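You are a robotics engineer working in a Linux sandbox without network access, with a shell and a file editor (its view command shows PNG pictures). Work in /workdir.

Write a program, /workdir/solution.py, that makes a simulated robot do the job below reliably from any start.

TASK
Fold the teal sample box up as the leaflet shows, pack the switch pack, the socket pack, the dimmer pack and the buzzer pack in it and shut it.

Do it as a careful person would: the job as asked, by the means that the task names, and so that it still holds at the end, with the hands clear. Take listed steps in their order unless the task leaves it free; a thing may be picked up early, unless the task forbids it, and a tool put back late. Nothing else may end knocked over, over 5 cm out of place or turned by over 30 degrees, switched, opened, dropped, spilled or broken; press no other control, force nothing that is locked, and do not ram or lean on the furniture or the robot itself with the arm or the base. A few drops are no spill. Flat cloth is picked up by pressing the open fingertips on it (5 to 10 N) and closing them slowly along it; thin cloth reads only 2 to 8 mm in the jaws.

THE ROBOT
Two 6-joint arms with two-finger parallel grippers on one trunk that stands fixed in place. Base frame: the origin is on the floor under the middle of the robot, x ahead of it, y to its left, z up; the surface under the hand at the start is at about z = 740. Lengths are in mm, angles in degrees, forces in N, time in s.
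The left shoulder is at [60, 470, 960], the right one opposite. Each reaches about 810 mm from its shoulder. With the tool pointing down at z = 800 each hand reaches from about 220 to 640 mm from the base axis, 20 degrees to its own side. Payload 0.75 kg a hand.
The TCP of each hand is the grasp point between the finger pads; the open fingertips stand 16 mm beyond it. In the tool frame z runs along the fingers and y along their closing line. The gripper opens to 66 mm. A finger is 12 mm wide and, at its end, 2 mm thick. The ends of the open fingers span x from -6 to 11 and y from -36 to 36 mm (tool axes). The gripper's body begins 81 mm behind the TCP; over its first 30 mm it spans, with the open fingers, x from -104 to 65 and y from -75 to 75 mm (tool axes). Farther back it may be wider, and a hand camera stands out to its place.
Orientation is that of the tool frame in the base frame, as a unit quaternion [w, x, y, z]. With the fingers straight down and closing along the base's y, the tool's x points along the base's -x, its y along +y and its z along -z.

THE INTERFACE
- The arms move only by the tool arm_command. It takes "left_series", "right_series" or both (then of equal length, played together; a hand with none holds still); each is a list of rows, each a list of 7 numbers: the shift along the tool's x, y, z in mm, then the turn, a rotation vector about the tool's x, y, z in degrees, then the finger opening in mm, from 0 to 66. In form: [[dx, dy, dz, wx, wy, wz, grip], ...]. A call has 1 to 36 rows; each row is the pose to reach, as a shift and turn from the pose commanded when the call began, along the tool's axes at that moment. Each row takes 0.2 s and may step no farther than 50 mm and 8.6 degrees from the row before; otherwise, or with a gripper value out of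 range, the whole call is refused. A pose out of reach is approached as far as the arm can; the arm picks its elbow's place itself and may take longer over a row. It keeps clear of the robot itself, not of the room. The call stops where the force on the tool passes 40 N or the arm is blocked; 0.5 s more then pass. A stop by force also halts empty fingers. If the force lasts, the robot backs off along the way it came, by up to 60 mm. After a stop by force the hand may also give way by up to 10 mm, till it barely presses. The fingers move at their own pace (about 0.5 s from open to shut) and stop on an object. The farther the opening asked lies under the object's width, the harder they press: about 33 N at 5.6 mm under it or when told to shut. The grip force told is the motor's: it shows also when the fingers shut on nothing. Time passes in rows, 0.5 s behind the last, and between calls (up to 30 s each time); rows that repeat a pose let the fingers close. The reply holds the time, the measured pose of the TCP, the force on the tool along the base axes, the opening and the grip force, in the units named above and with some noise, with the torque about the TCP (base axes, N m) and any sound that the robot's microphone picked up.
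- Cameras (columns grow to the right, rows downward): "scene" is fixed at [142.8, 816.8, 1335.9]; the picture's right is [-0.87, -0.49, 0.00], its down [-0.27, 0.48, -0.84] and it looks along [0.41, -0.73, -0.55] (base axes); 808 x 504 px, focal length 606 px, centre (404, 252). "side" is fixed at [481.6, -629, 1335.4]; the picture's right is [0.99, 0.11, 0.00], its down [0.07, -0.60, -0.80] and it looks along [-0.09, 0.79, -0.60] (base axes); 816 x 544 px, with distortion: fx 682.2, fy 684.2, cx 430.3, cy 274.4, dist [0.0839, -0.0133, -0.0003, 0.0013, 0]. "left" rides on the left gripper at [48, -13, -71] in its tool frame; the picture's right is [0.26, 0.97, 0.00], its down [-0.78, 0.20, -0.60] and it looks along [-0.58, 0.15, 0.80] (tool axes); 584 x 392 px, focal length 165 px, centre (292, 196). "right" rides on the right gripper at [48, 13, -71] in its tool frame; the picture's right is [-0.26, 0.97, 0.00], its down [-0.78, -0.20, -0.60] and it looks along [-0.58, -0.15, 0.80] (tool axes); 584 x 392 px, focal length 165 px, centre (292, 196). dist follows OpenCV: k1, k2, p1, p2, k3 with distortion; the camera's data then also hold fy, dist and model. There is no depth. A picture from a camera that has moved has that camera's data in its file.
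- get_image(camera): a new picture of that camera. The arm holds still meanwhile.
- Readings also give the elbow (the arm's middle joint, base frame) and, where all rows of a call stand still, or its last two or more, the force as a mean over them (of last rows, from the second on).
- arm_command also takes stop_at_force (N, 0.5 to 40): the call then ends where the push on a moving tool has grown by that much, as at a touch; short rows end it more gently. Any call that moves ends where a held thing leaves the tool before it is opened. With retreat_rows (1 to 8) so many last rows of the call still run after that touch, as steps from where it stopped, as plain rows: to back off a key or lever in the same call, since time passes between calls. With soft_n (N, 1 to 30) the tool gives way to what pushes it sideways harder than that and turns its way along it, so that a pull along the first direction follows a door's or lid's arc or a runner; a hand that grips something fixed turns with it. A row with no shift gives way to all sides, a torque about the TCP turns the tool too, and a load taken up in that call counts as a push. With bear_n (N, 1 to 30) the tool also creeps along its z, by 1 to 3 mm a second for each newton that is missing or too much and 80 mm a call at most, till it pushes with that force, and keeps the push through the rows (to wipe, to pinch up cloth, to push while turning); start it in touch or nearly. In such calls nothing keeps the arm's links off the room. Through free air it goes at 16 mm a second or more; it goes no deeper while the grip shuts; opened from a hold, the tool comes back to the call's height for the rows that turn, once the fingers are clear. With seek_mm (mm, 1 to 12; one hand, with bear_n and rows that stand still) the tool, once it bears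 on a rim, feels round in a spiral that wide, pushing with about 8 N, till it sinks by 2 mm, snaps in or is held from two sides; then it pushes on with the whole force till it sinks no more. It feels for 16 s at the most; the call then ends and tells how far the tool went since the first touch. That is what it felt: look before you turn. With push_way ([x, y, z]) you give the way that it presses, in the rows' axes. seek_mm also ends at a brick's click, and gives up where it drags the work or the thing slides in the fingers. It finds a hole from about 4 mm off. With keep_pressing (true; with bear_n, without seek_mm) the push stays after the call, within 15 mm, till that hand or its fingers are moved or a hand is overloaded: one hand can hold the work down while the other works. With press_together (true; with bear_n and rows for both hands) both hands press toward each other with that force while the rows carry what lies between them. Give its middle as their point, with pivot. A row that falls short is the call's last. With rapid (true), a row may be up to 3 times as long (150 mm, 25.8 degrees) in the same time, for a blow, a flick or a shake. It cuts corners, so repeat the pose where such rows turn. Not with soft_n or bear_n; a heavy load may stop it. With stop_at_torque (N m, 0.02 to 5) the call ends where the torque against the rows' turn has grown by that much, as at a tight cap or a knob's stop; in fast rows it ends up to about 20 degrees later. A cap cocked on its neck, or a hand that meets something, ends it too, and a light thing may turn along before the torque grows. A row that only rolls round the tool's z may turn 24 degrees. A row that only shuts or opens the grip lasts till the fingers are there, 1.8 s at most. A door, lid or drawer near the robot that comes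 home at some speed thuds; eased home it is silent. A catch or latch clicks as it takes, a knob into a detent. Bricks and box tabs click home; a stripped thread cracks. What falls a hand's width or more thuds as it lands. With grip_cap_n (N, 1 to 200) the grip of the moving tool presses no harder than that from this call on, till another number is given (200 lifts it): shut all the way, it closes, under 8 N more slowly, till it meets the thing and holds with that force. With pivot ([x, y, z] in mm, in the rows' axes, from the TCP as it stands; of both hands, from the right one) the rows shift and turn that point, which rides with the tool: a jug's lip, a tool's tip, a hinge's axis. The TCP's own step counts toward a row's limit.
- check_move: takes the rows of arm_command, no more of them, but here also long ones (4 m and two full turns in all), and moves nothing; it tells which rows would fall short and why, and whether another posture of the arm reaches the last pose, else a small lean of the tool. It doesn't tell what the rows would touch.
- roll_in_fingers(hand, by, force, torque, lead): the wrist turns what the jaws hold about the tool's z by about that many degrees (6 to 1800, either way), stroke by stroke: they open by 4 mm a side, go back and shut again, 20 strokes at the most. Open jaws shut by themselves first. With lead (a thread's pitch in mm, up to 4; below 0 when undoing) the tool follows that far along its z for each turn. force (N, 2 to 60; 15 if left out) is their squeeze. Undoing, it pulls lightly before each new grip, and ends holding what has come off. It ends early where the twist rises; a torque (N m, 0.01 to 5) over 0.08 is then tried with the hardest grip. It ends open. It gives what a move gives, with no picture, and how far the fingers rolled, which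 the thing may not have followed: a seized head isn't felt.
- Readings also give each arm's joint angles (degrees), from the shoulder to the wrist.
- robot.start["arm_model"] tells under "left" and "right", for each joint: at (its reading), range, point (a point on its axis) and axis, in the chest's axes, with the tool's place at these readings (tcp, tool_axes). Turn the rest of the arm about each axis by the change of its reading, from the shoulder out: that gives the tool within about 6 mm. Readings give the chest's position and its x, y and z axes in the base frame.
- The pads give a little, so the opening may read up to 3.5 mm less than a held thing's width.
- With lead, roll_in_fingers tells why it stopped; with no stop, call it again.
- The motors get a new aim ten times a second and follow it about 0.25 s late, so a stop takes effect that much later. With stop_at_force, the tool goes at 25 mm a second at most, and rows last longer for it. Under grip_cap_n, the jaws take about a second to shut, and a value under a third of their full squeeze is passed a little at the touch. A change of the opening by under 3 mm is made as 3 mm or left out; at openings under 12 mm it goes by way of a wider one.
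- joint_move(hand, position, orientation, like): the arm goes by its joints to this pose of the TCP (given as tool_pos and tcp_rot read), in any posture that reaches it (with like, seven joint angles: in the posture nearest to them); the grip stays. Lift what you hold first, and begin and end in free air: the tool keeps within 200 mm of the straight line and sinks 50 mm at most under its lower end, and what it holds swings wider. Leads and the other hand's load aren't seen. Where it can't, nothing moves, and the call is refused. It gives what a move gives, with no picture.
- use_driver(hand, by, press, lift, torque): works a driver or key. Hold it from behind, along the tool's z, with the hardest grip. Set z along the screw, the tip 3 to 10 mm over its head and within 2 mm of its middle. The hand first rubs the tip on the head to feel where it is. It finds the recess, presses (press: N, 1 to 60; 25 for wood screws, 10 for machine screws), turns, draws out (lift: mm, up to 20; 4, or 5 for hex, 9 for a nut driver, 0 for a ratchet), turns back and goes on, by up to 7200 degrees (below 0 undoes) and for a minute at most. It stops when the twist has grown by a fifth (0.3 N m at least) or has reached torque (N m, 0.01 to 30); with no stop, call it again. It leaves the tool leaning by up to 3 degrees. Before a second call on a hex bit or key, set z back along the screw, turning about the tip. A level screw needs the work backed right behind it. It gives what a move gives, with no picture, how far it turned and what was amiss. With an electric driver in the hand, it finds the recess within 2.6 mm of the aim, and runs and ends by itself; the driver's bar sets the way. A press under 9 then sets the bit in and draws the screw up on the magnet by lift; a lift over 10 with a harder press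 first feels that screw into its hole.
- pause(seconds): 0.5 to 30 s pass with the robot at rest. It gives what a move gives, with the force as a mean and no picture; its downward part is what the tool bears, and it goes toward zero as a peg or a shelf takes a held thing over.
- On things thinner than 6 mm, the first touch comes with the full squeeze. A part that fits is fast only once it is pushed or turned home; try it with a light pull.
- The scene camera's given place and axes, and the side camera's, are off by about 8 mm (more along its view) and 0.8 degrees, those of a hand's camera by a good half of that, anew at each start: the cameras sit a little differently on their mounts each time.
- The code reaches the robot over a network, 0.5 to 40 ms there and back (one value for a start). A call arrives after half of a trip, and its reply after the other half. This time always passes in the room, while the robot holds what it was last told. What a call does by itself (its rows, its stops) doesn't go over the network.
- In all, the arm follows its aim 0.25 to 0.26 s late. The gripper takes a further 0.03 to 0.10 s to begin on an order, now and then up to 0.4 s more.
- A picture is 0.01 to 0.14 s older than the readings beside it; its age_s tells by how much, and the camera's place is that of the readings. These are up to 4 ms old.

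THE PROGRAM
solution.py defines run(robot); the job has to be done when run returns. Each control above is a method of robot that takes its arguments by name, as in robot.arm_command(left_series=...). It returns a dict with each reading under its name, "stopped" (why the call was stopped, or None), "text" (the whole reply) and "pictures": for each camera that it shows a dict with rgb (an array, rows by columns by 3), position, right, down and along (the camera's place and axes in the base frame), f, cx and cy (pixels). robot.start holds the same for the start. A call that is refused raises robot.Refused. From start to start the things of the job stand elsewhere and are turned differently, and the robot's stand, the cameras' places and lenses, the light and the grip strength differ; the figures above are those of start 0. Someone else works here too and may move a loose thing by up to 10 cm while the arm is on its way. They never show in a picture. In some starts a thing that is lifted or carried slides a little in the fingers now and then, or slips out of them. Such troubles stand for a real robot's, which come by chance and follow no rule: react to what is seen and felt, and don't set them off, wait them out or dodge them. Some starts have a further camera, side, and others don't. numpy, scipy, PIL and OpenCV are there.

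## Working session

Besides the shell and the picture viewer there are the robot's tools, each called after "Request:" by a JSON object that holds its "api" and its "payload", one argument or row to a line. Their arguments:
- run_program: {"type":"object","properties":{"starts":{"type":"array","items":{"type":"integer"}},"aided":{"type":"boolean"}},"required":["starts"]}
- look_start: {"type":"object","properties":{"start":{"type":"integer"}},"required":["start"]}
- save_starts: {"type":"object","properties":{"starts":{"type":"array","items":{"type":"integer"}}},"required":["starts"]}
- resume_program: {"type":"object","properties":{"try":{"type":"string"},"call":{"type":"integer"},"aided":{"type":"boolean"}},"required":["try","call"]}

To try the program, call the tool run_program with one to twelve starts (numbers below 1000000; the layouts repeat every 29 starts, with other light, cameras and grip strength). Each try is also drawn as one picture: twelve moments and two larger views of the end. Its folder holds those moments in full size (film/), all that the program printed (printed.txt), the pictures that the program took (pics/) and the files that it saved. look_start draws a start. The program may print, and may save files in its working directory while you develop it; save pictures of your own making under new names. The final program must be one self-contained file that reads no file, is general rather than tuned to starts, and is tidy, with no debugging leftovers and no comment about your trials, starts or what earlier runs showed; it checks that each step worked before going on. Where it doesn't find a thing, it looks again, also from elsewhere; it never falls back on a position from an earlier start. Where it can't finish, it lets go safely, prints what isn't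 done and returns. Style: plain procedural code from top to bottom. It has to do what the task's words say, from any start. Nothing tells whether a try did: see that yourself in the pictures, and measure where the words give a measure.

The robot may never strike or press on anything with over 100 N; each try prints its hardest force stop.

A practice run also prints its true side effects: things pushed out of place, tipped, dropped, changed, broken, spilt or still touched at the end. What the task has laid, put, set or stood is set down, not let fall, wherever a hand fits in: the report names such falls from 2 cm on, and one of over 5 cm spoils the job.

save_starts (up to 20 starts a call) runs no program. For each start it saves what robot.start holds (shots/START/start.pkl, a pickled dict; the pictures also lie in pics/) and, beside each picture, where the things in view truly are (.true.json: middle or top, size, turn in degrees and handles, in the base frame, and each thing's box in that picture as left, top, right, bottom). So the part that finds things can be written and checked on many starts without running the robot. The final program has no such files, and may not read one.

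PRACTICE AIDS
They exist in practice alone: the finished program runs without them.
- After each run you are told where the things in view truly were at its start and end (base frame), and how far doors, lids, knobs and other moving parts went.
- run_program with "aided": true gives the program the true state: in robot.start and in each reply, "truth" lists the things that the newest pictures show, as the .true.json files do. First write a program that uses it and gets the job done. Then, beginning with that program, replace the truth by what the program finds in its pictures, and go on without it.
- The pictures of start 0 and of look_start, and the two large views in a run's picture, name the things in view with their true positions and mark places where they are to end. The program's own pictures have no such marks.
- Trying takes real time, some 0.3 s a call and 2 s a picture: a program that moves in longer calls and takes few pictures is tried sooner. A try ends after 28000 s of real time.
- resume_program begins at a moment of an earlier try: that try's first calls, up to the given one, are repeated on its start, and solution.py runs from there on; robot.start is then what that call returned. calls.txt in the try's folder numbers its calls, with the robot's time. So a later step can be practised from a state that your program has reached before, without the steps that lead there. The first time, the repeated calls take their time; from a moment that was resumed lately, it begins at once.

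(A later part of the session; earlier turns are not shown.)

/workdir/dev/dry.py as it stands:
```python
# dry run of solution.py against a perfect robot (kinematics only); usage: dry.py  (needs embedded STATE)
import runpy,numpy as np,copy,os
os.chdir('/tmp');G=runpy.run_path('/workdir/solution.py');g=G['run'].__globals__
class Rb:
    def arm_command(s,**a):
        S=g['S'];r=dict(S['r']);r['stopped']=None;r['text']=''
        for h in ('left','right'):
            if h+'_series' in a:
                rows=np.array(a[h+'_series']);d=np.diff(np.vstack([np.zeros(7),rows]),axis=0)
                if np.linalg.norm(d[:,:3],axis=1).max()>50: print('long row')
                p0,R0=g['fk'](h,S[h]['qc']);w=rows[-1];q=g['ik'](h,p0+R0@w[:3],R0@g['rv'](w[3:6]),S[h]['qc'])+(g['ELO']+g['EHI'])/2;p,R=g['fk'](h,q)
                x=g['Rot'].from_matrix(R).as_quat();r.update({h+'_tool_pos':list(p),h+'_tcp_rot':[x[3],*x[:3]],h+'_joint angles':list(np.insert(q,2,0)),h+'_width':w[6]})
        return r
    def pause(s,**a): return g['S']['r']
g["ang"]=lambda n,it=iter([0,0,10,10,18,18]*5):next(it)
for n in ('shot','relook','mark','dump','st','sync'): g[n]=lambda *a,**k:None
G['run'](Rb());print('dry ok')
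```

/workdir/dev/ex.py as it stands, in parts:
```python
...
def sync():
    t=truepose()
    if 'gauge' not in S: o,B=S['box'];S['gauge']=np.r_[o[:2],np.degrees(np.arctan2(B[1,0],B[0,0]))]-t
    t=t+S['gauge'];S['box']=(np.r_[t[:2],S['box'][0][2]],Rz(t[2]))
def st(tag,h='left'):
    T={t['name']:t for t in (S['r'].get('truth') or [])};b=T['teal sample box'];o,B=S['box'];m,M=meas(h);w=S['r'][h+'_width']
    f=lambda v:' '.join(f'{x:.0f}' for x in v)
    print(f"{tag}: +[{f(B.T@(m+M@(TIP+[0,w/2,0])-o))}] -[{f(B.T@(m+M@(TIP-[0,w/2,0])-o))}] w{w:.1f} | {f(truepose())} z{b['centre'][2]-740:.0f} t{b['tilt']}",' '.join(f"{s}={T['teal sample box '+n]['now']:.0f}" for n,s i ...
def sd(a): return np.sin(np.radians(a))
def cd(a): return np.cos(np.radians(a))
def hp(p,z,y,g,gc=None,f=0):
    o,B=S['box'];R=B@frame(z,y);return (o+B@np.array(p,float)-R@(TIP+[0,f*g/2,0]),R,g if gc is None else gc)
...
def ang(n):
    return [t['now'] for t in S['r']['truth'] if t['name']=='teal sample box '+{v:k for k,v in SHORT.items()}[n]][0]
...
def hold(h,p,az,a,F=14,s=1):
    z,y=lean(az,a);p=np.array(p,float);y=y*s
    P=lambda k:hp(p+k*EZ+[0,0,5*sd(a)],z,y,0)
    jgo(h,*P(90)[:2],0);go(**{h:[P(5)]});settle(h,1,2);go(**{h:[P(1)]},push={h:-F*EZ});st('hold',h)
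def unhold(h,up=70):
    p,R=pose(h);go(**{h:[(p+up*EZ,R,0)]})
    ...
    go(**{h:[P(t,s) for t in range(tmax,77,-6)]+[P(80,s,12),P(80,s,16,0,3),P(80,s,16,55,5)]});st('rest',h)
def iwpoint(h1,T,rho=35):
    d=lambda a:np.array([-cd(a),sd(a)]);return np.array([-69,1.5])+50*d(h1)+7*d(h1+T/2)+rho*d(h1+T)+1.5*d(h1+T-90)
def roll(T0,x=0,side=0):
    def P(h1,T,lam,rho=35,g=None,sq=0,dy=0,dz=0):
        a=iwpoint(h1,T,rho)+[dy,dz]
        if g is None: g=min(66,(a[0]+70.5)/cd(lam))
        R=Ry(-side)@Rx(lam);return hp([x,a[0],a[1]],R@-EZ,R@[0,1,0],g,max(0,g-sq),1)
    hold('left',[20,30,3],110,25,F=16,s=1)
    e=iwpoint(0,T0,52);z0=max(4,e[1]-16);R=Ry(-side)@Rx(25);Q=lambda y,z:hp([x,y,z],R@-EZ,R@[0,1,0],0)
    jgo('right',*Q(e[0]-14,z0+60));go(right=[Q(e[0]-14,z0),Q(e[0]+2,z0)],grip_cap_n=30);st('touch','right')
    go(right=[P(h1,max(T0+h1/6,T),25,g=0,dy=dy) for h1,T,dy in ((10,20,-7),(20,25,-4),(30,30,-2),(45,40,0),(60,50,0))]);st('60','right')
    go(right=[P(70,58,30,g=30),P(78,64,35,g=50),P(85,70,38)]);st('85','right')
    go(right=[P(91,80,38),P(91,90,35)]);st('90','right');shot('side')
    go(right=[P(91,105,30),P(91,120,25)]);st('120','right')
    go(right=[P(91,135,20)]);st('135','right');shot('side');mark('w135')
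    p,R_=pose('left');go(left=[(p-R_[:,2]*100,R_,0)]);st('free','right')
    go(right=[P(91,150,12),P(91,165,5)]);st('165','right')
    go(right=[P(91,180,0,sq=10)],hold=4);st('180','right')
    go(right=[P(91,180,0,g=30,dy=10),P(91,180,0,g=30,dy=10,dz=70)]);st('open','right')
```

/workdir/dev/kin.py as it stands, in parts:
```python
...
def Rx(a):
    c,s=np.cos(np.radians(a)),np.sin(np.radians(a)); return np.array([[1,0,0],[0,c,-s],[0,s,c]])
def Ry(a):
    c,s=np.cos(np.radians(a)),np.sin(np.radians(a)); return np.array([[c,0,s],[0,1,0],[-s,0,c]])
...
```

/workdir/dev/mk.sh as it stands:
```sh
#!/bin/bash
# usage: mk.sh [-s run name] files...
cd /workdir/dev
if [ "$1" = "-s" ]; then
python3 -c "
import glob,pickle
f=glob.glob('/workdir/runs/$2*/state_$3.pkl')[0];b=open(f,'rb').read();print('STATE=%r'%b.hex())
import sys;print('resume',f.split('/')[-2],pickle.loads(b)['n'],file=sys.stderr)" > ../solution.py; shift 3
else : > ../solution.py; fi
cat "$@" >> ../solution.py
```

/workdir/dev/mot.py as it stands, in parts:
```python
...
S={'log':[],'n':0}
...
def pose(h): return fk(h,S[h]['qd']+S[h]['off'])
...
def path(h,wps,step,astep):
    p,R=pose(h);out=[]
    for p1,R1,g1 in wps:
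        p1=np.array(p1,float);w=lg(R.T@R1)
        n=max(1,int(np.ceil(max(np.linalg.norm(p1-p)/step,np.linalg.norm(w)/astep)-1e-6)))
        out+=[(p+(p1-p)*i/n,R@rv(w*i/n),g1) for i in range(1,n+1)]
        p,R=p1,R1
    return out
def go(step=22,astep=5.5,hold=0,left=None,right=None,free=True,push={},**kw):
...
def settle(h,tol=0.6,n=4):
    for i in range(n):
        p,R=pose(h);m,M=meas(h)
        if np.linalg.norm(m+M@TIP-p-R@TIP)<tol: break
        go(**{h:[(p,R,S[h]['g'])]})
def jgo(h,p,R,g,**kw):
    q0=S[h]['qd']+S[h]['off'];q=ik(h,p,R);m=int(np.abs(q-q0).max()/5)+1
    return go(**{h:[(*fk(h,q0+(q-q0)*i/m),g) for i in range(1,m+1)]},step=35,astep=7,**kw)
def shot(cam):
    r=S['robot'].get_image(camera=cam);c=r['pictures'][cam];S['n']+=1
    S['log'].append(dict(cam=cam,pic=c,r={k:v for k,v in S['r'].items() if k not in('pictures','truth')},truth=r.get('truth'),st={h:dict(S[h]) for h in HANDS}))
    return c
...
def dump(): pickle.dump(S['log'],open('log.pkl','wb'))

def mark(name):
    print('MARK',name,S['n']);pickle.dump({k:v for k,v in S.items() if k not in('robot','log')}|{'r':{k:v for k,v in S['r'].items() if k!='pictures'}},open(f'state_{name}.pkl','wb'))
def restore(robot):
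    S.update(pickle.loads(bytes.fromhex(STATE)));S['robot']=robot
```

Request:
{"api": "resume_program", "payload": {
  "try": "029_start16",
  "call": 175,
  "aided": true
}}

```text
start 16: the program ran to its end; ended at 457 s after 44 calls; force stops 2, the hardest at 40 N; side effects: kit inner is still touched; picture: runs/030_start16/film.png
truly, at the start (base frame, mm): teal sample box middle [423.0, 178.0, 741.0], turned 14.0 degrees; switch pack middle [312.0, -122.0, 755.0], turned -141.0 degrees; teal sample box inside top [422.0, 179.0, 743.0], turned 14.0 degrees; socket pack middle [529.0, -322.0, 755.0], turned -31.0 degrees; dimmer pack middle [405.0, -119.0, 755.0], turned 99.0 degrees; buzzer pack middle [434.0, -339.0, 755.0], turned 89.0 degrees; teal sample box left front ear middle [340.0, 59.0, 741.0], turned to -0.0 degrees (shut 90.0, open 0.0); teal sample box left side middle [317.0, 151.0, 741.0], turned to -0.0 degrees (shut 90.0, open 0.0); teal sample box front wall middle [446.0, 86.0, 741.0], turned to -0.0 degrees (shut 90.0, open 0.0); teal sample box left back ear middle [294.0, 242.0, 741.0], turned to 0.0 degrees (shut 90.0, open 0.0); teal sample box wall top middle [453.0, 59.0, 741.0], turned to -0.0 degrees (shut 90.0, open 0.0); teal sample box inner wall middle [460.0, 32.0, 741.0], turned to -0.0 degrees (shut 90.0, open 0.0); teal sample box back wall middle [399.0, 269.0, 741.0], turned to -0.0 degrees (shut 90.0, open 0.0); teal sample box left lid wing middle [282.0, 334.0, 741.0], turned to 0.0 degrees (shut 90.0, open 0.0); teal sample box right front ear middle [552.0, 113.0, 741.0], turned to -0.0 degrees (shut 90.0, open 0.0); teal sample box right side middle [528.0, 205.0, 741.0], turned to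 -0.0 degrees (shut 90.0, open 0.0)
truly, at the end (base frame, mm): teal sample box middle [382.0, 170.0, 742.0], turned -3.0 degrees; switch pack middle [312.0, -122.0, 755.0], turned -141.0 degrees; teal sample box inside top [382.0, 172.0, 743.0], turned -3.0 degrees; socket pack middle [529.0, -322.0, 755.0], turned -31.0 degrees; dimmer pack middle [405.0, -119.0, 755.0], turned 99.0 degrees; buzzer pack middle [434.0, -339.0, 755.0], turned 89.0 degrees; teal sample box inner wall middle [379.0, 93.0, 817.0], turned to 15.2 degrees (shut 90.0, open 0.0); teal sample box wall top middle [378.0, 83.0, 791.0], turned to 31.1 degrees (shut 90.0, open 0.0); teal sample box front wall middle [379.0, 92.0, 765.0], turned to 67.5 degrees (shut 90.0, open 0.0); teal sample box left front ear middle [319.0, 104.0, 771.0], turned to 84.2 degrees (shut 90.0, open 0.0); teal sample box right front ear middle [441.0, 98.0, 773.0], turned to 82.7 degrees (shut 90.0, open 0.0); teal sample box left back ear middle [324.0, 244.0, 771.0], turned to 78.2 degrees (shut 90.0, open 0.0); teal sample box right back ear middle [449.0, 239.0, 772.0], turned to 77.1 degrees (shut 90.0, open 0.0); teal sample box back wall middle [386.0, 264.0, 741.0], turned to 0.1 degrees (shut 90.0, open 0.0); teal sample box left side middle [294.0, 174.0, 766.0], turned to 79.9 degrees (shut 90.0, open 0.0); teal sample box right side middle [472.0, 166.0, 766.0], turned to 76.0 degrees (shut 90.0, open 0.0)
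truly, parts that move: teal sample box left front ear turns from 90 (shut) to 0 (open) degrees: -0 at the start, -6.4 to 149.3 on the way, 84.2 at the end; teal sample box left side turns from 90 (shut) to 0 (open) degrees: -0 at the start, -0 to 91.7 on the way, 79.9 at the end; teal sample box front wall turns from 90 (shut) to 0 (open) degrees: -0 at the start, -4.1 to 94.7 on the way, 67.5 at the end; teal sample box left back ear turns from 90 (shut) to 0 (open) degrees: 0 at the start, -6.4 to 151.1 on the way, 78.2 at the end; teal sample box wall top turns from 90 (shut) to 0 (open) degrees: -0 at the start, -0.2 to 58.8 on the way, 31.1 at the end; teal sample box inner wall turns from 90 (shut) to 0 (open) degrees: -0 at the start, -0 to 34.6 on the way, 15.2 at the end; teal sample box back wall turns from 90 (shut) to 0 (open) degrees: -0 at the start, -1.5 to 1.2 on the way, 0.1 at the end; teal sample box left lid wing turns from 90 (shut) to 0 (open) degrees: 0 at the start, 0 to 0.2 on the way, 0.2 at the end
pinch: +[-85 -1 17] -[-83 -1 17] w1.8 | 410 187 -3 z2 t0 LS=90 RS=76 LF=79 RF=66 LB=79 RB=78
moved: +[-108 0 80] -[-68 0 80] w40.0 | 384 132 -0 z2 t0 LS=82 RS=76 LF=79 RF=66 LB=79 RB=78
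 close 62: +[-0 -113 3] -[-0 -173 1] w60.5 | 384 133 -0 z2 t0 LS=82 RS=76 LF=79 RF=66 LB=79 RB=78
 up 52 58: +[-0 -113 4] -[-0 -155 41] w55.8 | 384 134 -0 z2 t0 LS=82 RS=76 LF=79 RF=66 LB=79 RB=78 WT=34 IW=16
 rest: +[-1 -113 46] -[-1 -179 47] w65.9 | 384 134 -1 z2 t0 LS=82 RS=76 LF=79 RF=66 LB=79 RB=78 WT=12 IW=1
 close 60: +[-1 -111 3] -[-1 -172 3] w61.9 | 384 134 -1 z2 t0 LS=82 RS=76 LF=79 RF=66 LB=79 RB=78 WT=12 IW=1
 up 61 55: +[-1 -112 5] -[-1 -154 41] w55.4 | 384 134 -1 z2 t0 LS=82 RS=76 LF=79 RF=66 LB=79 RB=78 WT=46 IW=16
 rest: +[-0 -113 44] -[-1 -179 44] w65.9 | 384 137 -1 z2 t0 LS=82 RS=76 LF=79 RF=66 LB=79 RB=78 WT=19 IW=2
MARK iw 199
hold: +[15 32 6] -[15 32 6] w0.0 | 384 137 -1 z1 t0 LS=82 RS=76 LF=79 RF=66 LB=79 RB=78 WT=19
touch: +[-13 -173 4] -[-13 -173 4] w0.0 | 384 137 -1 z1 t0 LS=82 RS=76 LF=79 RF=66 LB=79 RB=78 WT=19 IW=2
60: +[-7 -86 85] -[-7 -86 85] w0.0 | 384 137 -1 z1 t0 LS=80 RS=69 LF=81 RF=74 LB=79 RB=78 FW=55 WT=44 IW=12
85: +[-10 -35 80] -[-0 -66 57] w40.3 | 384 137 -1 z1 t0 LS=78 RS=70 LF=100 RF=106 LB=79 RB=78 FW=91 WT=42 IW=12
90: +[-9 -24 66] -[3 -68 37] w53.3 | 384 137 -1 z1 t0 LS=78 RS=78 LF=120 RF=118 LB=79 RB=78 FW=95 WT=55 IW=17
STOP stopped in row 2 (right hand): the force on the tool passed its limit at 40 N (the readings are from after the
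120: +[-6 -26 62] -[1 -66 43] w45.0 | 384 138 -0 z1 t0 LS=79 RS=79 LF=119 RF=118 LB=79 RB=78 FW=94 WT=45 IW=35
135: +[-4 -28 62] -[1 -62 48] w36.4 | 385 142 -0 z1 t0 LS=79 RS=79 LF=120 RF=122 LB=78 RB=77 FW=95 WT=48 IW=31
MARK w135 213
free: +[-4 -28 61] -[1 -62 48] w36.4 | 385 142 -0 z1 t0 LS=79 RS=79 LF=121 RF=122 LB=78 RB=77 FW=95 WT=49 IW=31
165: +[-2 -34 60] -[-1 -53 57] w19.8 | 386 148 0 z1 t0 LS=79 RS=79 LF=121 RF=121 LB=78 RB=77 FW=94 WT=50 IW=29
180: +[-1 -51 60] -[-1 -51 60] w0.0 | 386 150 0 z2 t0 LS=80 RS=78 LF=104 RF=107 LB=78 RB=77 FW=87 WT=59 IW=21
open: +[-15 -52 73] -[-15 -82 74] w29.9 | 382 170 -2 z2 t0 LS=80 RS=76 LF=84 RF=83 LB=78 RB=77 FW=68 WT=31 IW=15
MARK front 217
```

```bash
cd /workdir; ls runs/030_start16/pics; cat dev/mont.py; python3 - <<'E'
import cv2,glob,numpy as np
f=sorted(glob.glob('/workdir/runs/030_start16/pics/*.png'));ims=[cv2.imread(x) for x in f[-4:]]
print([i.shape for i in ims],f[-4:])
E
```

```text
258_side.json
258_side.png
261_side.json
261_side.png
266_right.json
266_right.png
267_side.json
267_side.png
import sys,glob,os,numpy as np,cv2
run=sorted(glob.glob('/workdir/runs/*'),key=os.path.getmtime)[-1] if sys.argv[1]=='last' else sorted(glob.glob('/workdir/runs/'+sys.argv[1]+'*'))[0]
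fs=sorted(f for f in glob.glob(run+'/pics/*.png') if not os.path.basename(f).startswith('000'))
sel=sys.argv[2] if len(sys.argv)>2 else ':'
cols=int(sys.argv[3]) if len(sys.argv)>3 else 3
if len(sys.argv)>4: fs=[f for f in fs if any(c in os.path.basename(f) for c in sys.argv[4].split(','))]
print(len(fs),'pics')
fs=eval('fs['+sel+']') if ':' in sel else [fs[int(i)] for i in sel.split(',')]
w=min(1600//cols,816);h=int(w*0.67);ims=[]
for f in fs:
    im=cv2.imread(f);im=cv2.resize(im,(w,h),interpolation=cv2.INTER_AREA);im=(255*(im/255.)**0.8).astype(np.uint8)
    cv2.putText(im,os.path.basename(f)[:-4],(4,16),0,0.55,(0,255,255),2);ims.append(im)
while len(ims)%cols: ims.append(ims[0]*0)
cv2.imwrite('/workdir/tmp/a.png',np.vstack([np.hstack(ims[i:i+cols]) for i in range(0,len(ims),cols)]))
[(544, 816, 3), (544, 816, 3), (392, 584, 3), (544, 816, 3)] ['/workdir/runs/030_start16/pics/258_side.png', '/workdir/runs/030_start16/pics/261_side.png', '/workdir/runs/030_start16/pics/266_right.png', '/workdir/runs/030_start16/pics/267_side.png']
```

```bash
cd /workdir; cat > dev/crop.py <<'E'
# crop.py <run> <files...> : crops each picture round the teal pixels, writes tmp/a.png
import sys,glob,os,numpy as np,cv2
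run=sorted(glob.glob('/workdir/runs/*'),key=os.path.getmtime)[-1] if sys.argv[1]=='last' else sorted(glob.glob('/workdir/runs/'+sys.argv[1]+'*'))[0]
fs=sorted(f for f in glob.glob(run+'/pics/*.png') if not os.path.basename(f).startswith('000'))
sel=sys.argv[2];fs=eval('fs['+sel+']') if ':' in sel else [fs[int(i)] for i in sel.split(',')];cols=int(sys.argv[3]) if len(sys.argv)>3 else 2
W=int(sys.argv[4]) if len(sys.argv)>4 else 520;ims=[]
for f in fs:
    im=cv2.imread(f);g=im.astype(int);m=((g[...,1]-g[...,2]>25)&(g[...,0]-g[...,2]>20)&(abs(g[...,0]-g[...,1])<25)).astype(np.uint8)
    n,l,s,c=cv2.connectedComponentsWithStats(cv2.dilate(m,np.ones((9,9))));k=1+s[1:,4].argmax() if n>1 else 0;x,y,w,h=s[k,:4]
    r=int(max(w,h/.75)/2+15);cx,cy=x+w//2,y+h//2;im=cv2.getRectSubPix(im,(2*r,int(1.5*r)),(float(cx),float(cy)))
    im=cv2.resize(im,(W,int(W*.75)),interpolation=cv2.INTER_CUBIC);im=(255*(im/255.)**0.75).astype(np.uint8)
    cv2.putText(im,os.path.basename(f)[:-4],(4,16),0,0.5,(0,255,255),1);ims.append(im)
while len(ims)%cols: ims.append(ims[0]*0)
cv2.imwrite('/workdir/tmp/a.png',np.vstack([np.hstack(ims[i:i+cols]) for i in range(0,len(ims),cols)]))
E
python3 dev/crop.py last -4: 2
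```

```text
(no output)
```

View /workdir/tmp/a.png

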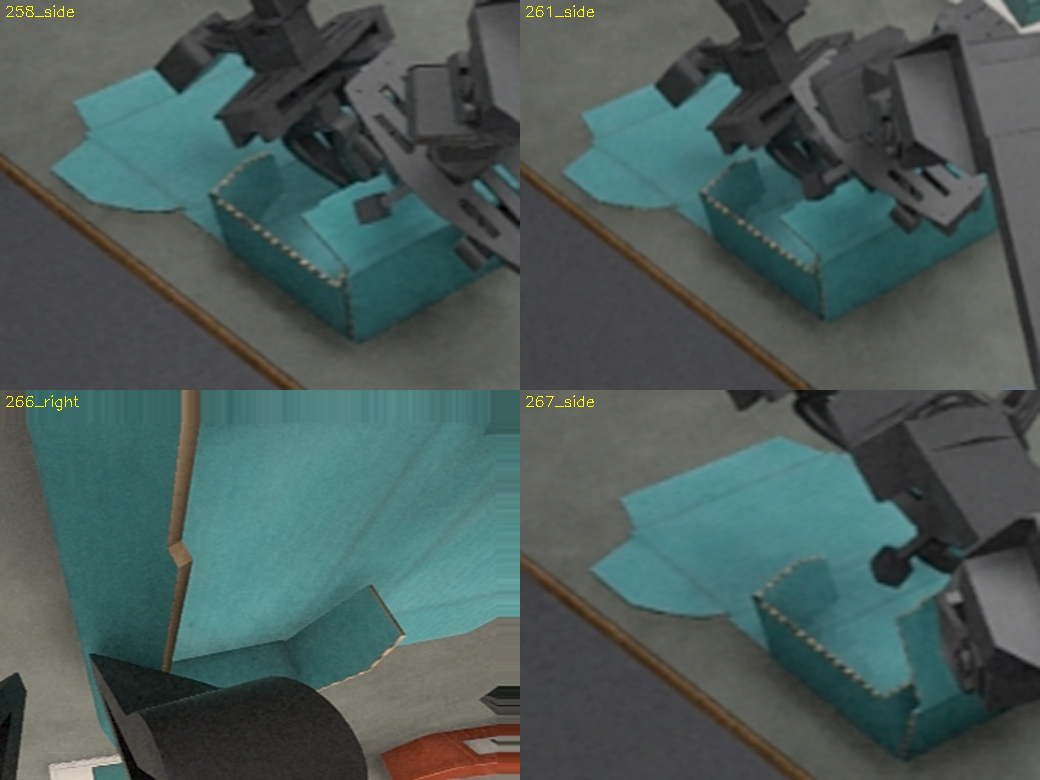

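```bash
cd /workdir/dev
cat > e1.py <<'E'
def run(robot):
    restore(robot);h='left';sync();sx,sy,r,z=-1,1,42,20
    def P(t,g=0,dz=0,out=0):
        n=np.array([sx*cd(t),sy*sd(t),0]);p=np.array([sx*(85-r*sd(t)+out),sy*(65.7+r*cd(t)),z+dz]);return hp(p,-EZ,n,g)
    unhold('right');hold('right',[0,-150,3],-130,40,s=-1)
    jgo(h,*P(80,30,55,5));go(left=[P(80,30,0,5)],grip_cap_n=30)
    def fold(tm,wait,tag):
        go(left=[P(80,0,0,2)]+[P(80)]*3+[P(t) for t in range(80,tm+1,7)],hold=1);a=ang('LB')
        if wait: robot.pause(seconds=wait);S['n']+=1
        go(left=[P(t) for t in range(tm,77,-7)]+[P(80,12),P(80,30,0,5)],hold=2);print(tag,a,ang('LB'),ang('LS'))
    fold(150,0,'again');fold(150,0,'again');fold(150,15,'hold15');fold(150,0,'again');fold(122,15,'122 hold')
    S['r']=robot.pause(seconds=20);print('after 20 s',ang('LB'))
E
./mk.sh -s 029 ears kin.py mot.py cal.py ex.py e1.py;  python3 dry.py 2>&1 | grep -v '^ '| tail -1
```

```text
dry okresume 029_start16 175
```

Request:
{"api": "resume_program", "payload": {
  "try": "029_start16",
  "call": 175,
  "aided": true
}}

```text
start 16: the program ran to its end; ended at 503 s after 21 calls; force stops 0; side effects: kit inner is still touched; picture: runs/031_start16/film.png
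truly, at the start (base frame, mm): teal sample box middle [423.0, 178.0, 741.0], turned 14.0 degrees; switch pack middle [312.0, -122.0, 755.0], turned -141.0 degrees; teal sample box inside top [422.0, 179.0, 743.0], turned 14.0 degrees; socket pack middle [529.0, -322.0, 755.0], turned -31.0 degrees; dimmer pack middle [405.0, -119.0, 755.0], turned 99.0 degrees; buzzer pack middle [434.0, -339.0, 755.0], turned 89.0 degrees; teal sample box left front ear middle [340.0, 59.0, 741.0], turned to -0.0 degrees (shut 90.0, open 0.0); teal sample box left side middle [317.0, 151.0, 741.0], turned to -0.0 degrees (shut 90.0, open 0.0); teal sample box front wall middle [446.0, 86.0, 741.0], turned to -0.0 degrees (shut 90.0, open 0.0); teal sample box left back ear middle [294.0, 242.0, 741.0], turned to 0.0 degrees (shut 90.0, open 0.0); teal sample box wall top middle [453.0, 59.0, 741.0], turned to -0.0 degrees (shut 90.0, open 0.0); teal sample box inner wall middle [460.0, 32.0, 741.0], turned to -0.0 degrees (shut 90.0, open 0.0); teal sample box back wall middle [399.0, 269.0, 741.0], turned to -0.0 degrees (shut 90.0, open 0.0); teal sample box left lid wing middle [282.0, 334.0, 741.0], turned to 0.0 degrees (shut 90.0, open 0.0); teal sample box right front ear middle [552.0, 113.0, 741.0], turned to -0.0 degrees (shut 90.0, open 0.0); teal sample box right side middle [528.0, 205.0, 741.0], turned to -0.0 degrees (shut 90.0, open 0.0)
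truly, at the end (base frame, mm): teal sample box middle [412.0, 187.0, 742.0], turned -3.0 degrees; switch pack middle [312.0, -122.0, 755.0], turned -141.0 degrees; teal sample box inside top [412.0, 189.0, 743.0], turned -3.0 degrees; socket pack middle [529.0, -322.0, 755.0], turned -31.0 degrees; dimmer pack middle [405.0, -119.0, 755.0], turned 99.0 degrees; buzzer pack middle [434.0, -339.0, 755.0], turned 89.0 degrees; teal sample box left back ear middle [355.0, 259.0, 771.0], turned to 83.5 degrees (shut 90.0, open 0.0); teal sample box inner wall middle [404.0, 37.0, 741.0], turned to 0.1 degrees (shut 90.0, open 0.0); teal sample box wall top middle [406.0, 65.0, 741.0], turned to -0.1 degrees (shut 90.0, open 0.0); teal sample box back wall middle [417.0, 281.0, 742.0], turned to -0.2 degrees (shut 90.0, open 0.0); teal sample box front wall middle [407.0, 93.0, 741.0], turned to 0.1 degrees (shut 90.0, open 0.0); teal sample box left side middle [324.0, 191.0, 767.0], turned to 81.6 degrees (shut 90.0, open 0.0); teal sample box left front ear middle [349.0, 119.0, 770.0], turned to 78.8 degrees (shut 90.0, open 0.0); teal sample box right back ear middle [479.0, 255.0, 773.0], turned to 77.7 degrees (shut 90.0, open 0.0); teal sample box right front ear middle [472.0, 106.0, 772.0], turned to 66.2 degrees (shut 90.0, open 0.0); teal sample box lid middle [421.0, 370.0, 742.0], turned to 0.0 degrees (shut 90.0, open 0.0)
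truly, parts that move: teal sample box left front ear turns from 90 (shut) to 0 (open) degrees: -0 at the start, -0 to 78.8 on the way, 78.8 at the end; teal sample box left side turns from 90 (shut) to 0 (open) degrees: -0 at the start, -0 to 86.7 on the way, 81.6 at the end; teal sample box front wall turns from 90 (shut) to 0 (open) degrees: -0 at the start, -5 to 0.1 on the way, 0.1 at the end; teal sample box left back ear turns from 90 (shut) to 0 (open) degrees: 0 at the start, 0 to 148.3 on the way, 83.5 at the end; teal sample box wall top turns from 90 (shut) to 0 (open) degrees: -0 at the start, -0.1 to 1.3 on the way, -0.1 at the end; teal sample box inner wall turns from 90 (shut) to 0 (open) degrees: -0 at the start, -0 to 2.4 on the way, 0.1 at the end; teal sample box back wall turns from 90 (shut) to 0 (open) degrees: -0 at the start, -0.5 to 1.4 on the way, -0.2 at the end; teal sample box left lid wing turns from 90 (shut) to 0 (open) degrees: 0 at the start, 0 to 0 on the way, 0 at the end
hold: +[-3 -154 6] -[-3 -154 6] w0.0 | 411 187 -3 z2 t0 LS=81 RS=76 LF=79 RF=66 LB=79 RB=78
again 147.3 82.2 81.6
again 147.6 84.1 81.6
hold15 147.3 84.3 81.6
again 147.9 85.8 81.6
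122 hold 122.8 83.5 81.6
after 20 s 83.5
```

```bash
cd /workdir; cat runs/025_start16/printed.txt | cut -c1-200; sed -n '/^def run/,$p' runs/025_start16/solution.py; grep -n "def sweep" -A14 runs/025_start16/solution.py
```

```text
hold: +[-3 -108 5] -[-3 -108 5] w0.0 | 448 202 16 z2 t0 LS=57 RS=1
at: +[-119 26 30] -[-53 26 31] w65.5 | 448 202 16 z2 t0 LS=57 RS=1
90: +[-88 26 36] -[-22 25 36] w65.9 | 448 202 16 z2 t0 LS=86 RS=1
120: +[-68 25 35] -[-2 25 35] w65.9 | 448 202 16 z3 t1 LS=118 RS=1 RF=1 FW=1 BW=-1
[-17.1, 7.6, 1.3]
140: +[-55 24 31] -[11 23 31] w65.9 | 448 202 16 z1 t0 LS=136 RS=1 LF=-1 RF=1 LB=-1
[-17.8, 8.0, 7.1]
STOP stopped in row 2 (left hand): the force on the tool passed its limit at 40 N (the readings are from after the 
155: +[-53 24 28] -[13 22 28] w65.9 | 448 202 16 z1 t0 LS=141 RS=1 LF=-10 RF=1 LB=-9
[-4.4, 2.8, 3.5]
165: +[-46 21 26] -[20 20 27] w65.9 | 452 201 16 z1 t0 LS=144 RS=1 LF=-14 RF=1 LB=-14
[-22.0, 11.8, 19.5]
STOP stopped in row 2 (left hand): the force on the tool passed its limit at 40 N (the readings are from after the 
175: +[-44 21 26] -[22 19 26] w65.9 | 454 200 16 z1 t0 LS=146 RS=1 LF=-22 RF=1 LB=-22
[-4.3, 3.8, 3.5]
free: +[-109 21 75] -[-44 21 76] w65.5 | 461 203 16 z2 t0 LS=81 RS=1 LF=-6 RF=1 LB=-6
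MARK LS 86
[[-0.3 -0.9  0.2]
 [-0.8  0.3  0.6]
 [-0.6 -0.  -0.8]]
def run(robot):
    restore(robot)
    try:
        h='left';c,d,s,L=[-84,0,0],[-1,0,0],-1,50.2;sync()
        Bp=lambda u,z:hp(np.array(c)+np.array(d)*u+EZ*z+[0,25,0],-EZ,[-1,0,0],66,None,1)
        go(left=[(pose('left')[0]+[0,0,40],pose('left')[1],66)]);jgo(h,*Bp(36,110))
        hold('right',[0,-105,3],-125,38,s=-1)
        go(left=[Bp(36,70),Bp(36,30)]);st('at')
        go(left=[Bp(15,32),Bp(1.5,38)]);st('90')
        for t in (120,140,155,165,175):
            go(left=[Bp(40*cd(x)+1.5*sd(x),1.5+40*sd(x)-1.5*cd(x)) for x in (t-10,t)]);st(str(t));print(S['r']['left_ft_force'])
        shot('side');shot('left')
        go(left=[Bp(40*cd(x),1.5+40*sd(x)) for x in (160,140,120,100,80,60)]+[Bp(30,70)]);st('free');mark('LS')
        print(np.round(pose('right')[1],1))
    finally: dump()
```

```bash
cd /workdir/dev
python3 - <<'E'
s=open('ex.py').read()
a=s.index('def iwpoint(')
s=s[:a]+'''
def iwpoint(h1,T,rho=35):
    d=lambda a:np.array([-cd(a),sd(a)]);return np.array([-69,1.5])+50*d(h1)+7*d(h1+T*.58)+rho*d(h1+T)+1.5*d(h1+T-90)
def RP(x,side,a,lam,g=0,f=1,sq=0):
    R=Ry(-side)@Rx(lam);return hp([x,a[0],a[1]],R@-EZ,R@[0,1,0],g,max(0,g-sq),f)
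def precrease(T0,T1,x=-50):
    hold('left',[0,-92,3],90,42,F=15,s=-1)
    e=iwpoint(0,T0,52);z0=max(4,e[1]-16);P=lambda a:RP(x,0,a,27)
    jgo('right',*P([e[0]-14,z0+60]));go(right=[P([e[0]-14,z0]),P([e[0]+2,z0])],grip_cap_n=30)
    go(right=[P(iwpoint(0,T,38)+[np.interp(T,[20,60],[-6,0]),0]) for T in np.arange(T0+10,T1+1,8)]);st('pre','right')
    go(right=[P(iwpoint(0,T,38)) for T in np.arange(T1,45,-15)]+[P([-165,25])]);st('pre rest','right')
    p,R=pose('left');go(left=[(p+[0,0,75],R,0)])
def roll(T0,x=0,side=0,hb=86):
    hold('left',[20,30,3],110,25,F=16,s=1)
    P=lambda a,lam=27:RP(x,side,a,lam)
    go(right=[P(iwpoint(0,T0,14)+[-16,0]),P(iwpoint(0,T0+8,13))]);st('touch','right')
    go(right=[P(iwpoint(h,T0+12,12)) for h in range(8,73,8)]);st('stroke','right')
    go(right=[P(iwpoint(h,T0,12)) for h in range(60,20,-10)]+[P([-150,45])]);st('rest','right');mark('fw')
def roll2(x=0,side=0,hb=86):
    B=lambda h,r:np.array([-69-r*cd(h)-1.5*sd(h),1.5+r*sd(h)-1.5*cd(h)])
    P=lambda a,lam,g=66,sq=0:RP(x,side,a,lam,g,-1,sq)
    go(right=[RP(x,side,[-145,85],35)]);go(right=[P([-135,60],38),P([-128,20],38),P([-112,14],38)]);st('under','right')
    go(right=[P(B(h,r),38) for h,r in ((35,36),(45,36),(55,37),(65,38),(75,38),(hb-3,38),(hb,38))]);settle('right',1,1);st('up','right');mark('up')
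    for T,lam,z in ((75,36,35),(90,34,30),(105,29,28),(120,24,26),(135,18,24)):
        a=iwpoint(hb,T,33);b=B(hb,30);g=(a[0]-b[0])/cd(lam);go(right=[RP(x,side,a,lam,min(g,66),1)]);st(str(T),'right')
    shot('side');mark('w135')
    p,R_=pose('left');go(left=[(p-R_[:,2]*100,R_,0)]);st('free','right')
    for T,lam,h in ((150,11,88),(165,4,89),(180,0,90)):
        a=iwpoint(h,T,33);b=B(h,20);g=(a[0]-b[0])/cd(lam);go(right=[RP(x,side,a,lam,g,1,2+8*(T==180))],hold=2);st(str(T),'right')
    go(right=[P([-76,18],0,30),P([-76,90],0,30)]);st('open','right')
'''
open('ex.py','w').write(s)
E
cat > e1.py <<'E'
def run(robot):
    restore(robot)
    try:
        sync();precrease(ang('WT')+ang('IW'),135);sync();mark('pre')
        roll(ang('WT')+ang('IW'),-10,15);roll2(-10,20)
        mark('front');shot('right');shot('side')
    finally: dump()
E
sed -i 's/it=iter(\[0,0,10,10,18,18\]\*5):next(it)/it=iter([10,10,35,30]*5):next(it)/' dry.py
./mk.sh -s 030 iw kin.py mot.py cal.py ex.py e1.py;  python3 dry.py 2>&1 | grep -v '^ '| tail -6
```

```text
Traceback (most recent call last):
RuntimeError: right at [337.  24. 796.] gaps [-2. 70.] q [56. 41. 84. 26. 35. 37.]resume 030_start16 199
```

```bash
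cd /workdir/dev; sed -i "s/def precrease(T0,T1,x=-50)/def precrease(T0,T1,x=-62)/; s/P=lambda a:RP(x,0,a,27)/P=lambda a:RP(x,12,a,27)/; s/hold('left',\[0,-92,3\]/hold('left',[4,-92,3]/" ex.py; ./mk.sh -s 030 iw kin.py mot.py cal.py ex.py e1.py;  python3 dry.py 2>&1 | grep -v '^ '| tail -6
```

```text
dry okresume 030_start16 199
```

Request:
{"api": "resume_program", "payload": {
  "try": "030_start16",
  "call": 199,
  "aided": true
}}

```text
start 16: the program ran to its end; ended at 487 s after 36 calls; force stops 0; side effects: none; picture: runs/032_start16/film.png
truly, at the start (base frame, mm): teal sample box middle [423.0, 178.0, 741.0], turned 14.0 degrees; switch pack middle [312.0, -122.0, 755.0], turned -141.0 degrees; teal sample box inside top [422.0, 179.0, 743.0], turned 14.0 degrees; socket pack middle [529.0, -322.0, 755.0], turned -31.0 degrees; dimmer pack middle [405.0, -119.0, 755.0], turned 99.0 degrees; buzzer pack middle [434.0, -339.0, 755.0], turned 89.0 degrees; teal sample box left front ear middle [340.0, 59.0, 741.0], turned to -0.0 degrees (shut 90.0, open 0.0); teal sample box left side middle [317.0, 151.0, 741.0], turned to -0.0 degrees (shut 90.0, open 0.0); teal sample box front wall middle [446.0, 86.0, 741.0], turned to -0.0 degrees (shut 90.0, open 0.0); teal sample box left back ear middle [294.0, 242.0, 741.0], turned to 0.0 degrees (shut 90.0, open 0.0); teal sample box wall top middle [453.0, 59.0, 741.0], turned to -0.0 degrees (shut 90.0, open 0.0); teal sample box inner wall middle [460.0, 32.0, 741.0], turned to -0.0 degrees (shut 90.0, open 0.0); teal sample box back wall middle [399.0, 269.0, 741.0], turned to -0.0 degrees (shut 90.0, open 0.0); teal sample box left lid wing middle [282.0, 334.0, 741.0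], turned to 0.0 degrees (shut 90.0, open 0.0); teal sample box right front ear middle [552.0, 113.0, 741.0], turned to -0.0 degrees (shut 90.0, open 0.0); teal sample box right side middle [528.0, 205.0, 741.0], turned to -0.0 degrees (shut 90.0, open 0.0)
truly, at the end (base frame, mm): teal sample box middle [380.0, 138.0, 742.0], turned -1.0 degrees; switch pack middle [312.0, -122.0, 755.0], turned -141.0 degrees; teal sample box inside top [380.0, 140.0, 743.0], turned -1.0 degrees; socket pack middle [529.0, -322.0, 755.0], turned -31.0 degrees; dimmer pack middle [405.0, -119.0, 755.0], turned 99.0 degrees; buzzer pack middle [434.0, -339.0, 755.0], turned 89.0 degrees; teal sample box left front ear middle [320.0, 68.0, 770.0], turned to 79.2 degrees (shut 90.0, open 0.0); teal sample box right back ear middle [445.0, 209.0, 773.0], turned to 77.5 degrees (shut 90.0, open 0.0); teal sample box right front ear middle [442.0, 64.0, 773.0], turned to 74.6 degrees (shut 90.0, open 0.0); teal sample box front wall middle [378.0, 44.0, 742.0], turned to 0.0 degrees (shut 90.0, open 0.0); teal sample box left back ear middle [321.0, 211.0, 770.0], turned to 78.6 degrees (shut 90.0, open 0.0); teal sample box inner wall middle [377.0, -3.0, 764.0], turned to 1.3 degrees (shut 90.0, open 0.0); teal sample box back wall middle [382.0, 233.0, 742.0], turned to -0.0 degrees (shut 90.0, open 0.0); teal sample box wall top middle [378.0, 17.0, 744.0], turned to 45.3 degrees (shut 90.0, open 0.0); teal sample box left side middle [293.0, 140.0, 766.0], turned to 81.7 degrees (shut 90.0, open 0.0); teal sample box right side middle [470.0, 137.0, 766.0], turned to 75.4 degrees (shut 90.0, open 0.0)
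truly, parts that move: teal sample box left front ear turns from 90 (shut) to 0 (open) degrees: -0 at the start, -0 to 80.4 on the way, 79.2 at the end; teal sample box left side turns from 90 (shut) to 0 (open) degrees: -0 at the start, -0 to 90 on the way, 81.7 at the end; teal sample box front wall turns from 90 (shut) to 0 (open) degrees: -0 at the start, -0 to 0.3 on the way, 0 at the end; teal sample box left back ear turns from 90 (shut) to 0 (open) degrees: 0 at the start, 0 to 78.8 on the way, 78.6 at the end; teal sample box wall top turns from 90 (shut) to 0 (open) degrees: -0 at the start, -0.1 to 118.8 on the way, 45.3 at the end; teal sample box inner wall turns from 90 (shut) to 0 (open) degrees: -0 at the start, -0 to 16 on the way, 1.3 at the end; teal sample box back wall turns from 90 (shut) to 0 (open) degrees: -0 at the start, -0.5 to -0 on the way, -0 at the end; teal sample box left lid wing turns from 90 (shut) to 0 (open) degrees: 0 at the start, 0 to 0 on the way, 0 at the end
hold: +[2 -90 7] -[2 -90 7] w0.0 | 384 137 -1 z2 t0 LS=82 RS=76 LF=79 RF=66 LB=79 RB=78 WT=19 IW=2
pre: +[-61 -95 35] -[-61 -95 35] w0.0 | 384 137 -1 z2 t0 LS=82 RS=76 LF=79 RF=77 LB=79 RB=78 WT=119 IW=13
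pre rest: +[-63 -164 24] -[-63 -164 24] w0.0 | 384 137 -1 z2 t0 LS=82 RS=76 LF=79 RF=75 LB=79 RB=78 WT=59 IW=4
MARK pre 210
hold: +[18 32 6] -[18 32 6] w0.0 | 384 137 -1 z1 t0 LS=82 RS=76 LF=79 RF=75 LB=79 RB=78 WT=59 IW=4
touch: +[-11 -130 18] -[-11 -130 18] w0.0 | 384 137 -1 z1 t0 LS=82 RS=76 LF=79 RF=75 LB=79 RB=78 WT=74 IW=5
stroke: +[-10 -72 63] -[-10 -72 63] w0.0 | 384 137 -1 z1 t0 LS=82 RS=76 LF=79 RF=75 LB=79 RB=78 WT=59 IW=3
rest: +[-11 -148 43] -[-11 -148 43] w0.0 | 384 137 -1 z1 t0 LS=82 RS=76 LF=79 RF=75 LB=79 RB=78 WT=48 IW=2
MARK fw 218
under: +[-24 -58 55] -[-10 -110 17] w65.9 | 384 137 -1 z1 t0 LS=82 RS=76 LF=79 RF=75 LB=79 RB=78 WT=36 IW=0
up: +[-24 -22 77] -[-10 -74 39] w65.9 | 383 137 -0 z1 t0 LS=82 RS=76 LF=79 RF=75 LB=79 RB=78 WT=45 IW=1
MARK up 222
75: +[-10 -37 69] -[-1 -73 45] w43.9 | 383 137 -0 z1 t0 LS=82 RS=76 LF=79 RF=75 LB=79 RB=78 WT=45 IW=1
90: +[-11 -34 60] -[-2 -72 35] w46.8 | 383 137 -0 z1 t0 LS=82 RS=76 LF=79 RF=75 LB=79 RB=78 WT=45 IW=1
105: +[-10 -34 50] -[-2 -73 30] w43.9 | 383 137 -0 z1 t0 LS=82 RS=76 LF=79 RF=75 LB=79 RB=78 WT=45 IW=1
120: +[-11 -36 40] -[-5 -73 25] w40.0 | 383 137 -0 z1 t0 LS=82 RS=76 LF=79 RF=75 LB=79 RB=78 WT=45 IW=1
135: +[-9 -40 32] -[-6 -73 22] w34.9 | 383 137 -0 z1 t0 LS=82 RS=76 LF=79 RF=75 LB=79 RB=78 WT=45 IW=1
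MARK w135 228
free: +[-9 -39 32] -[-5 -72 22] w34.9 | 383 138 -1 z2 t0 LS=82 RS=76 LF=79 RF=75 LB=79 RB=78 WT=45 IW=1
150: +[-10 -47 25] -[-9 -71 20] w24.8 | 383 138 -1 z2 t0 LS=82 RS=76 LF=79 RF=75 LB=79 RB=78 WT=45 IW=1
165: +[-9 -54 19] -[-8 -71 18] w16.9 | 383 138 -1 z2 t0 LS=82 RS=76 LF=78 RF=75 LB=79 RB=78 WT=45 IW=1
180: +[-9 -66 16] -[-9 -66 16] w0.0 | 380 138 -1 z2 t0 LS=83 RS=75 LF=80 RF=75 LB=79 RB=78 WT=45 IW=1
open: +[-14 -47 81] -[-13 -77 81] w29.9 | 380 138 -1 z2 t0 LS=82 RS=75 LF=79 RF=75 LB=79 RB=78 WT=45 IW=1
MARK front 233
```

```bash
cd /workdir/dev
python3 - <<'E'
s=open('ex.py').read()
a=s.index('def iwpoint(')
s=s[:a]+'''
def iwpoint(h1,h2,h3,rho=40):
    d=lambda a:np.array([-cd(a),sd(a)]);return np.array([-69,1.5])+50*d(h1)+7*d(h1+h2)+rho*d(h1+h2+h3)+1.5*d(h1+h2+h3-90)
def RP(x,side,a,lam,g=0,f=1,sq=0):
    R=Ry(-side)@Rx(lam);v=np.array([0,a[0],a[1]]);return hp(v+[x,0,0],R@-EZ,R@[0,1,0],g,max(0,g-sq),f)
def roll(T0,x=0,side=0):
    hold('left',[20,30,3],110,25,F=16,s=1)
    e=iwpoint(0,T0,0,52);z0=max(4,e[1]-16);Q=lambda a:RP(x,side,a,25)
    jgo('right',*Q([e[0]-14,z0+60]));go(right=[Q([e[0]-14,z0]),Q([e[0]+2,z0])],grip_cap_n=30)
    go(right=[Q(iwpoint(h1,h2,h3)+[dy,0]) for h1,h2,h3,dy in ((10,T0,3,-5),(20,T0+3,6,-3),(30,T0+8,9,-1),(45,35,12,0),(60,42,12,0))]);st('60','right')
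    def P(h1,h2,h3,lam,yb,rho=38,sq=0):
        a=iwpoint(h1,h2,h3,rho);return RP(x,side,a,lam,min(66,(a[0]-yb)/cd(lam)),1,sq)
    for k in ((70,50,12,32,-92),(76,60,12,38,-84),(81,72,12,38,-78),(84,82,12,36,-76),(85,90,15,33,-75),(85,90,30,28,-75,35),(86,90,45,22,-74,33)):
        go(right=[P(*k)]);st(str(k[:3]),'right')
    shot('side');mark('w135')
    p,R_=pose('left');go(left=[(p-R_[:,2]*100,R_,0)]);st('free','right')
    for k in ((88,90,60,12,-72,33),(89,90,75,5,-71,33,1),(90,90,90,0,-70.5,33,10)):
        go(right=[P(*k)],hold=2);st(str(k[:3]),'right')
    go(right=[RP(x,side,[-50,18],0,30),RP(x,side,[-50,90],0,30)]);st('open','right')
'''
open('ex.py','w').write(s)
E
cat > e1.py <<'E'
def run(robot):
    restore(robot)
    try:
        sync();roll(ang('WT')+ang('IW'),-10,20)
        mark('front');shot('right');shot('side')
    finally: dump()
E
./mk.sh -s 030 iw kin.py mot.py cal.py ex.py e1.py;  python3 dry.py 2>&1 | grep -v '^ '| tail -6
```

```text
dry okresume 030_start16 199
```

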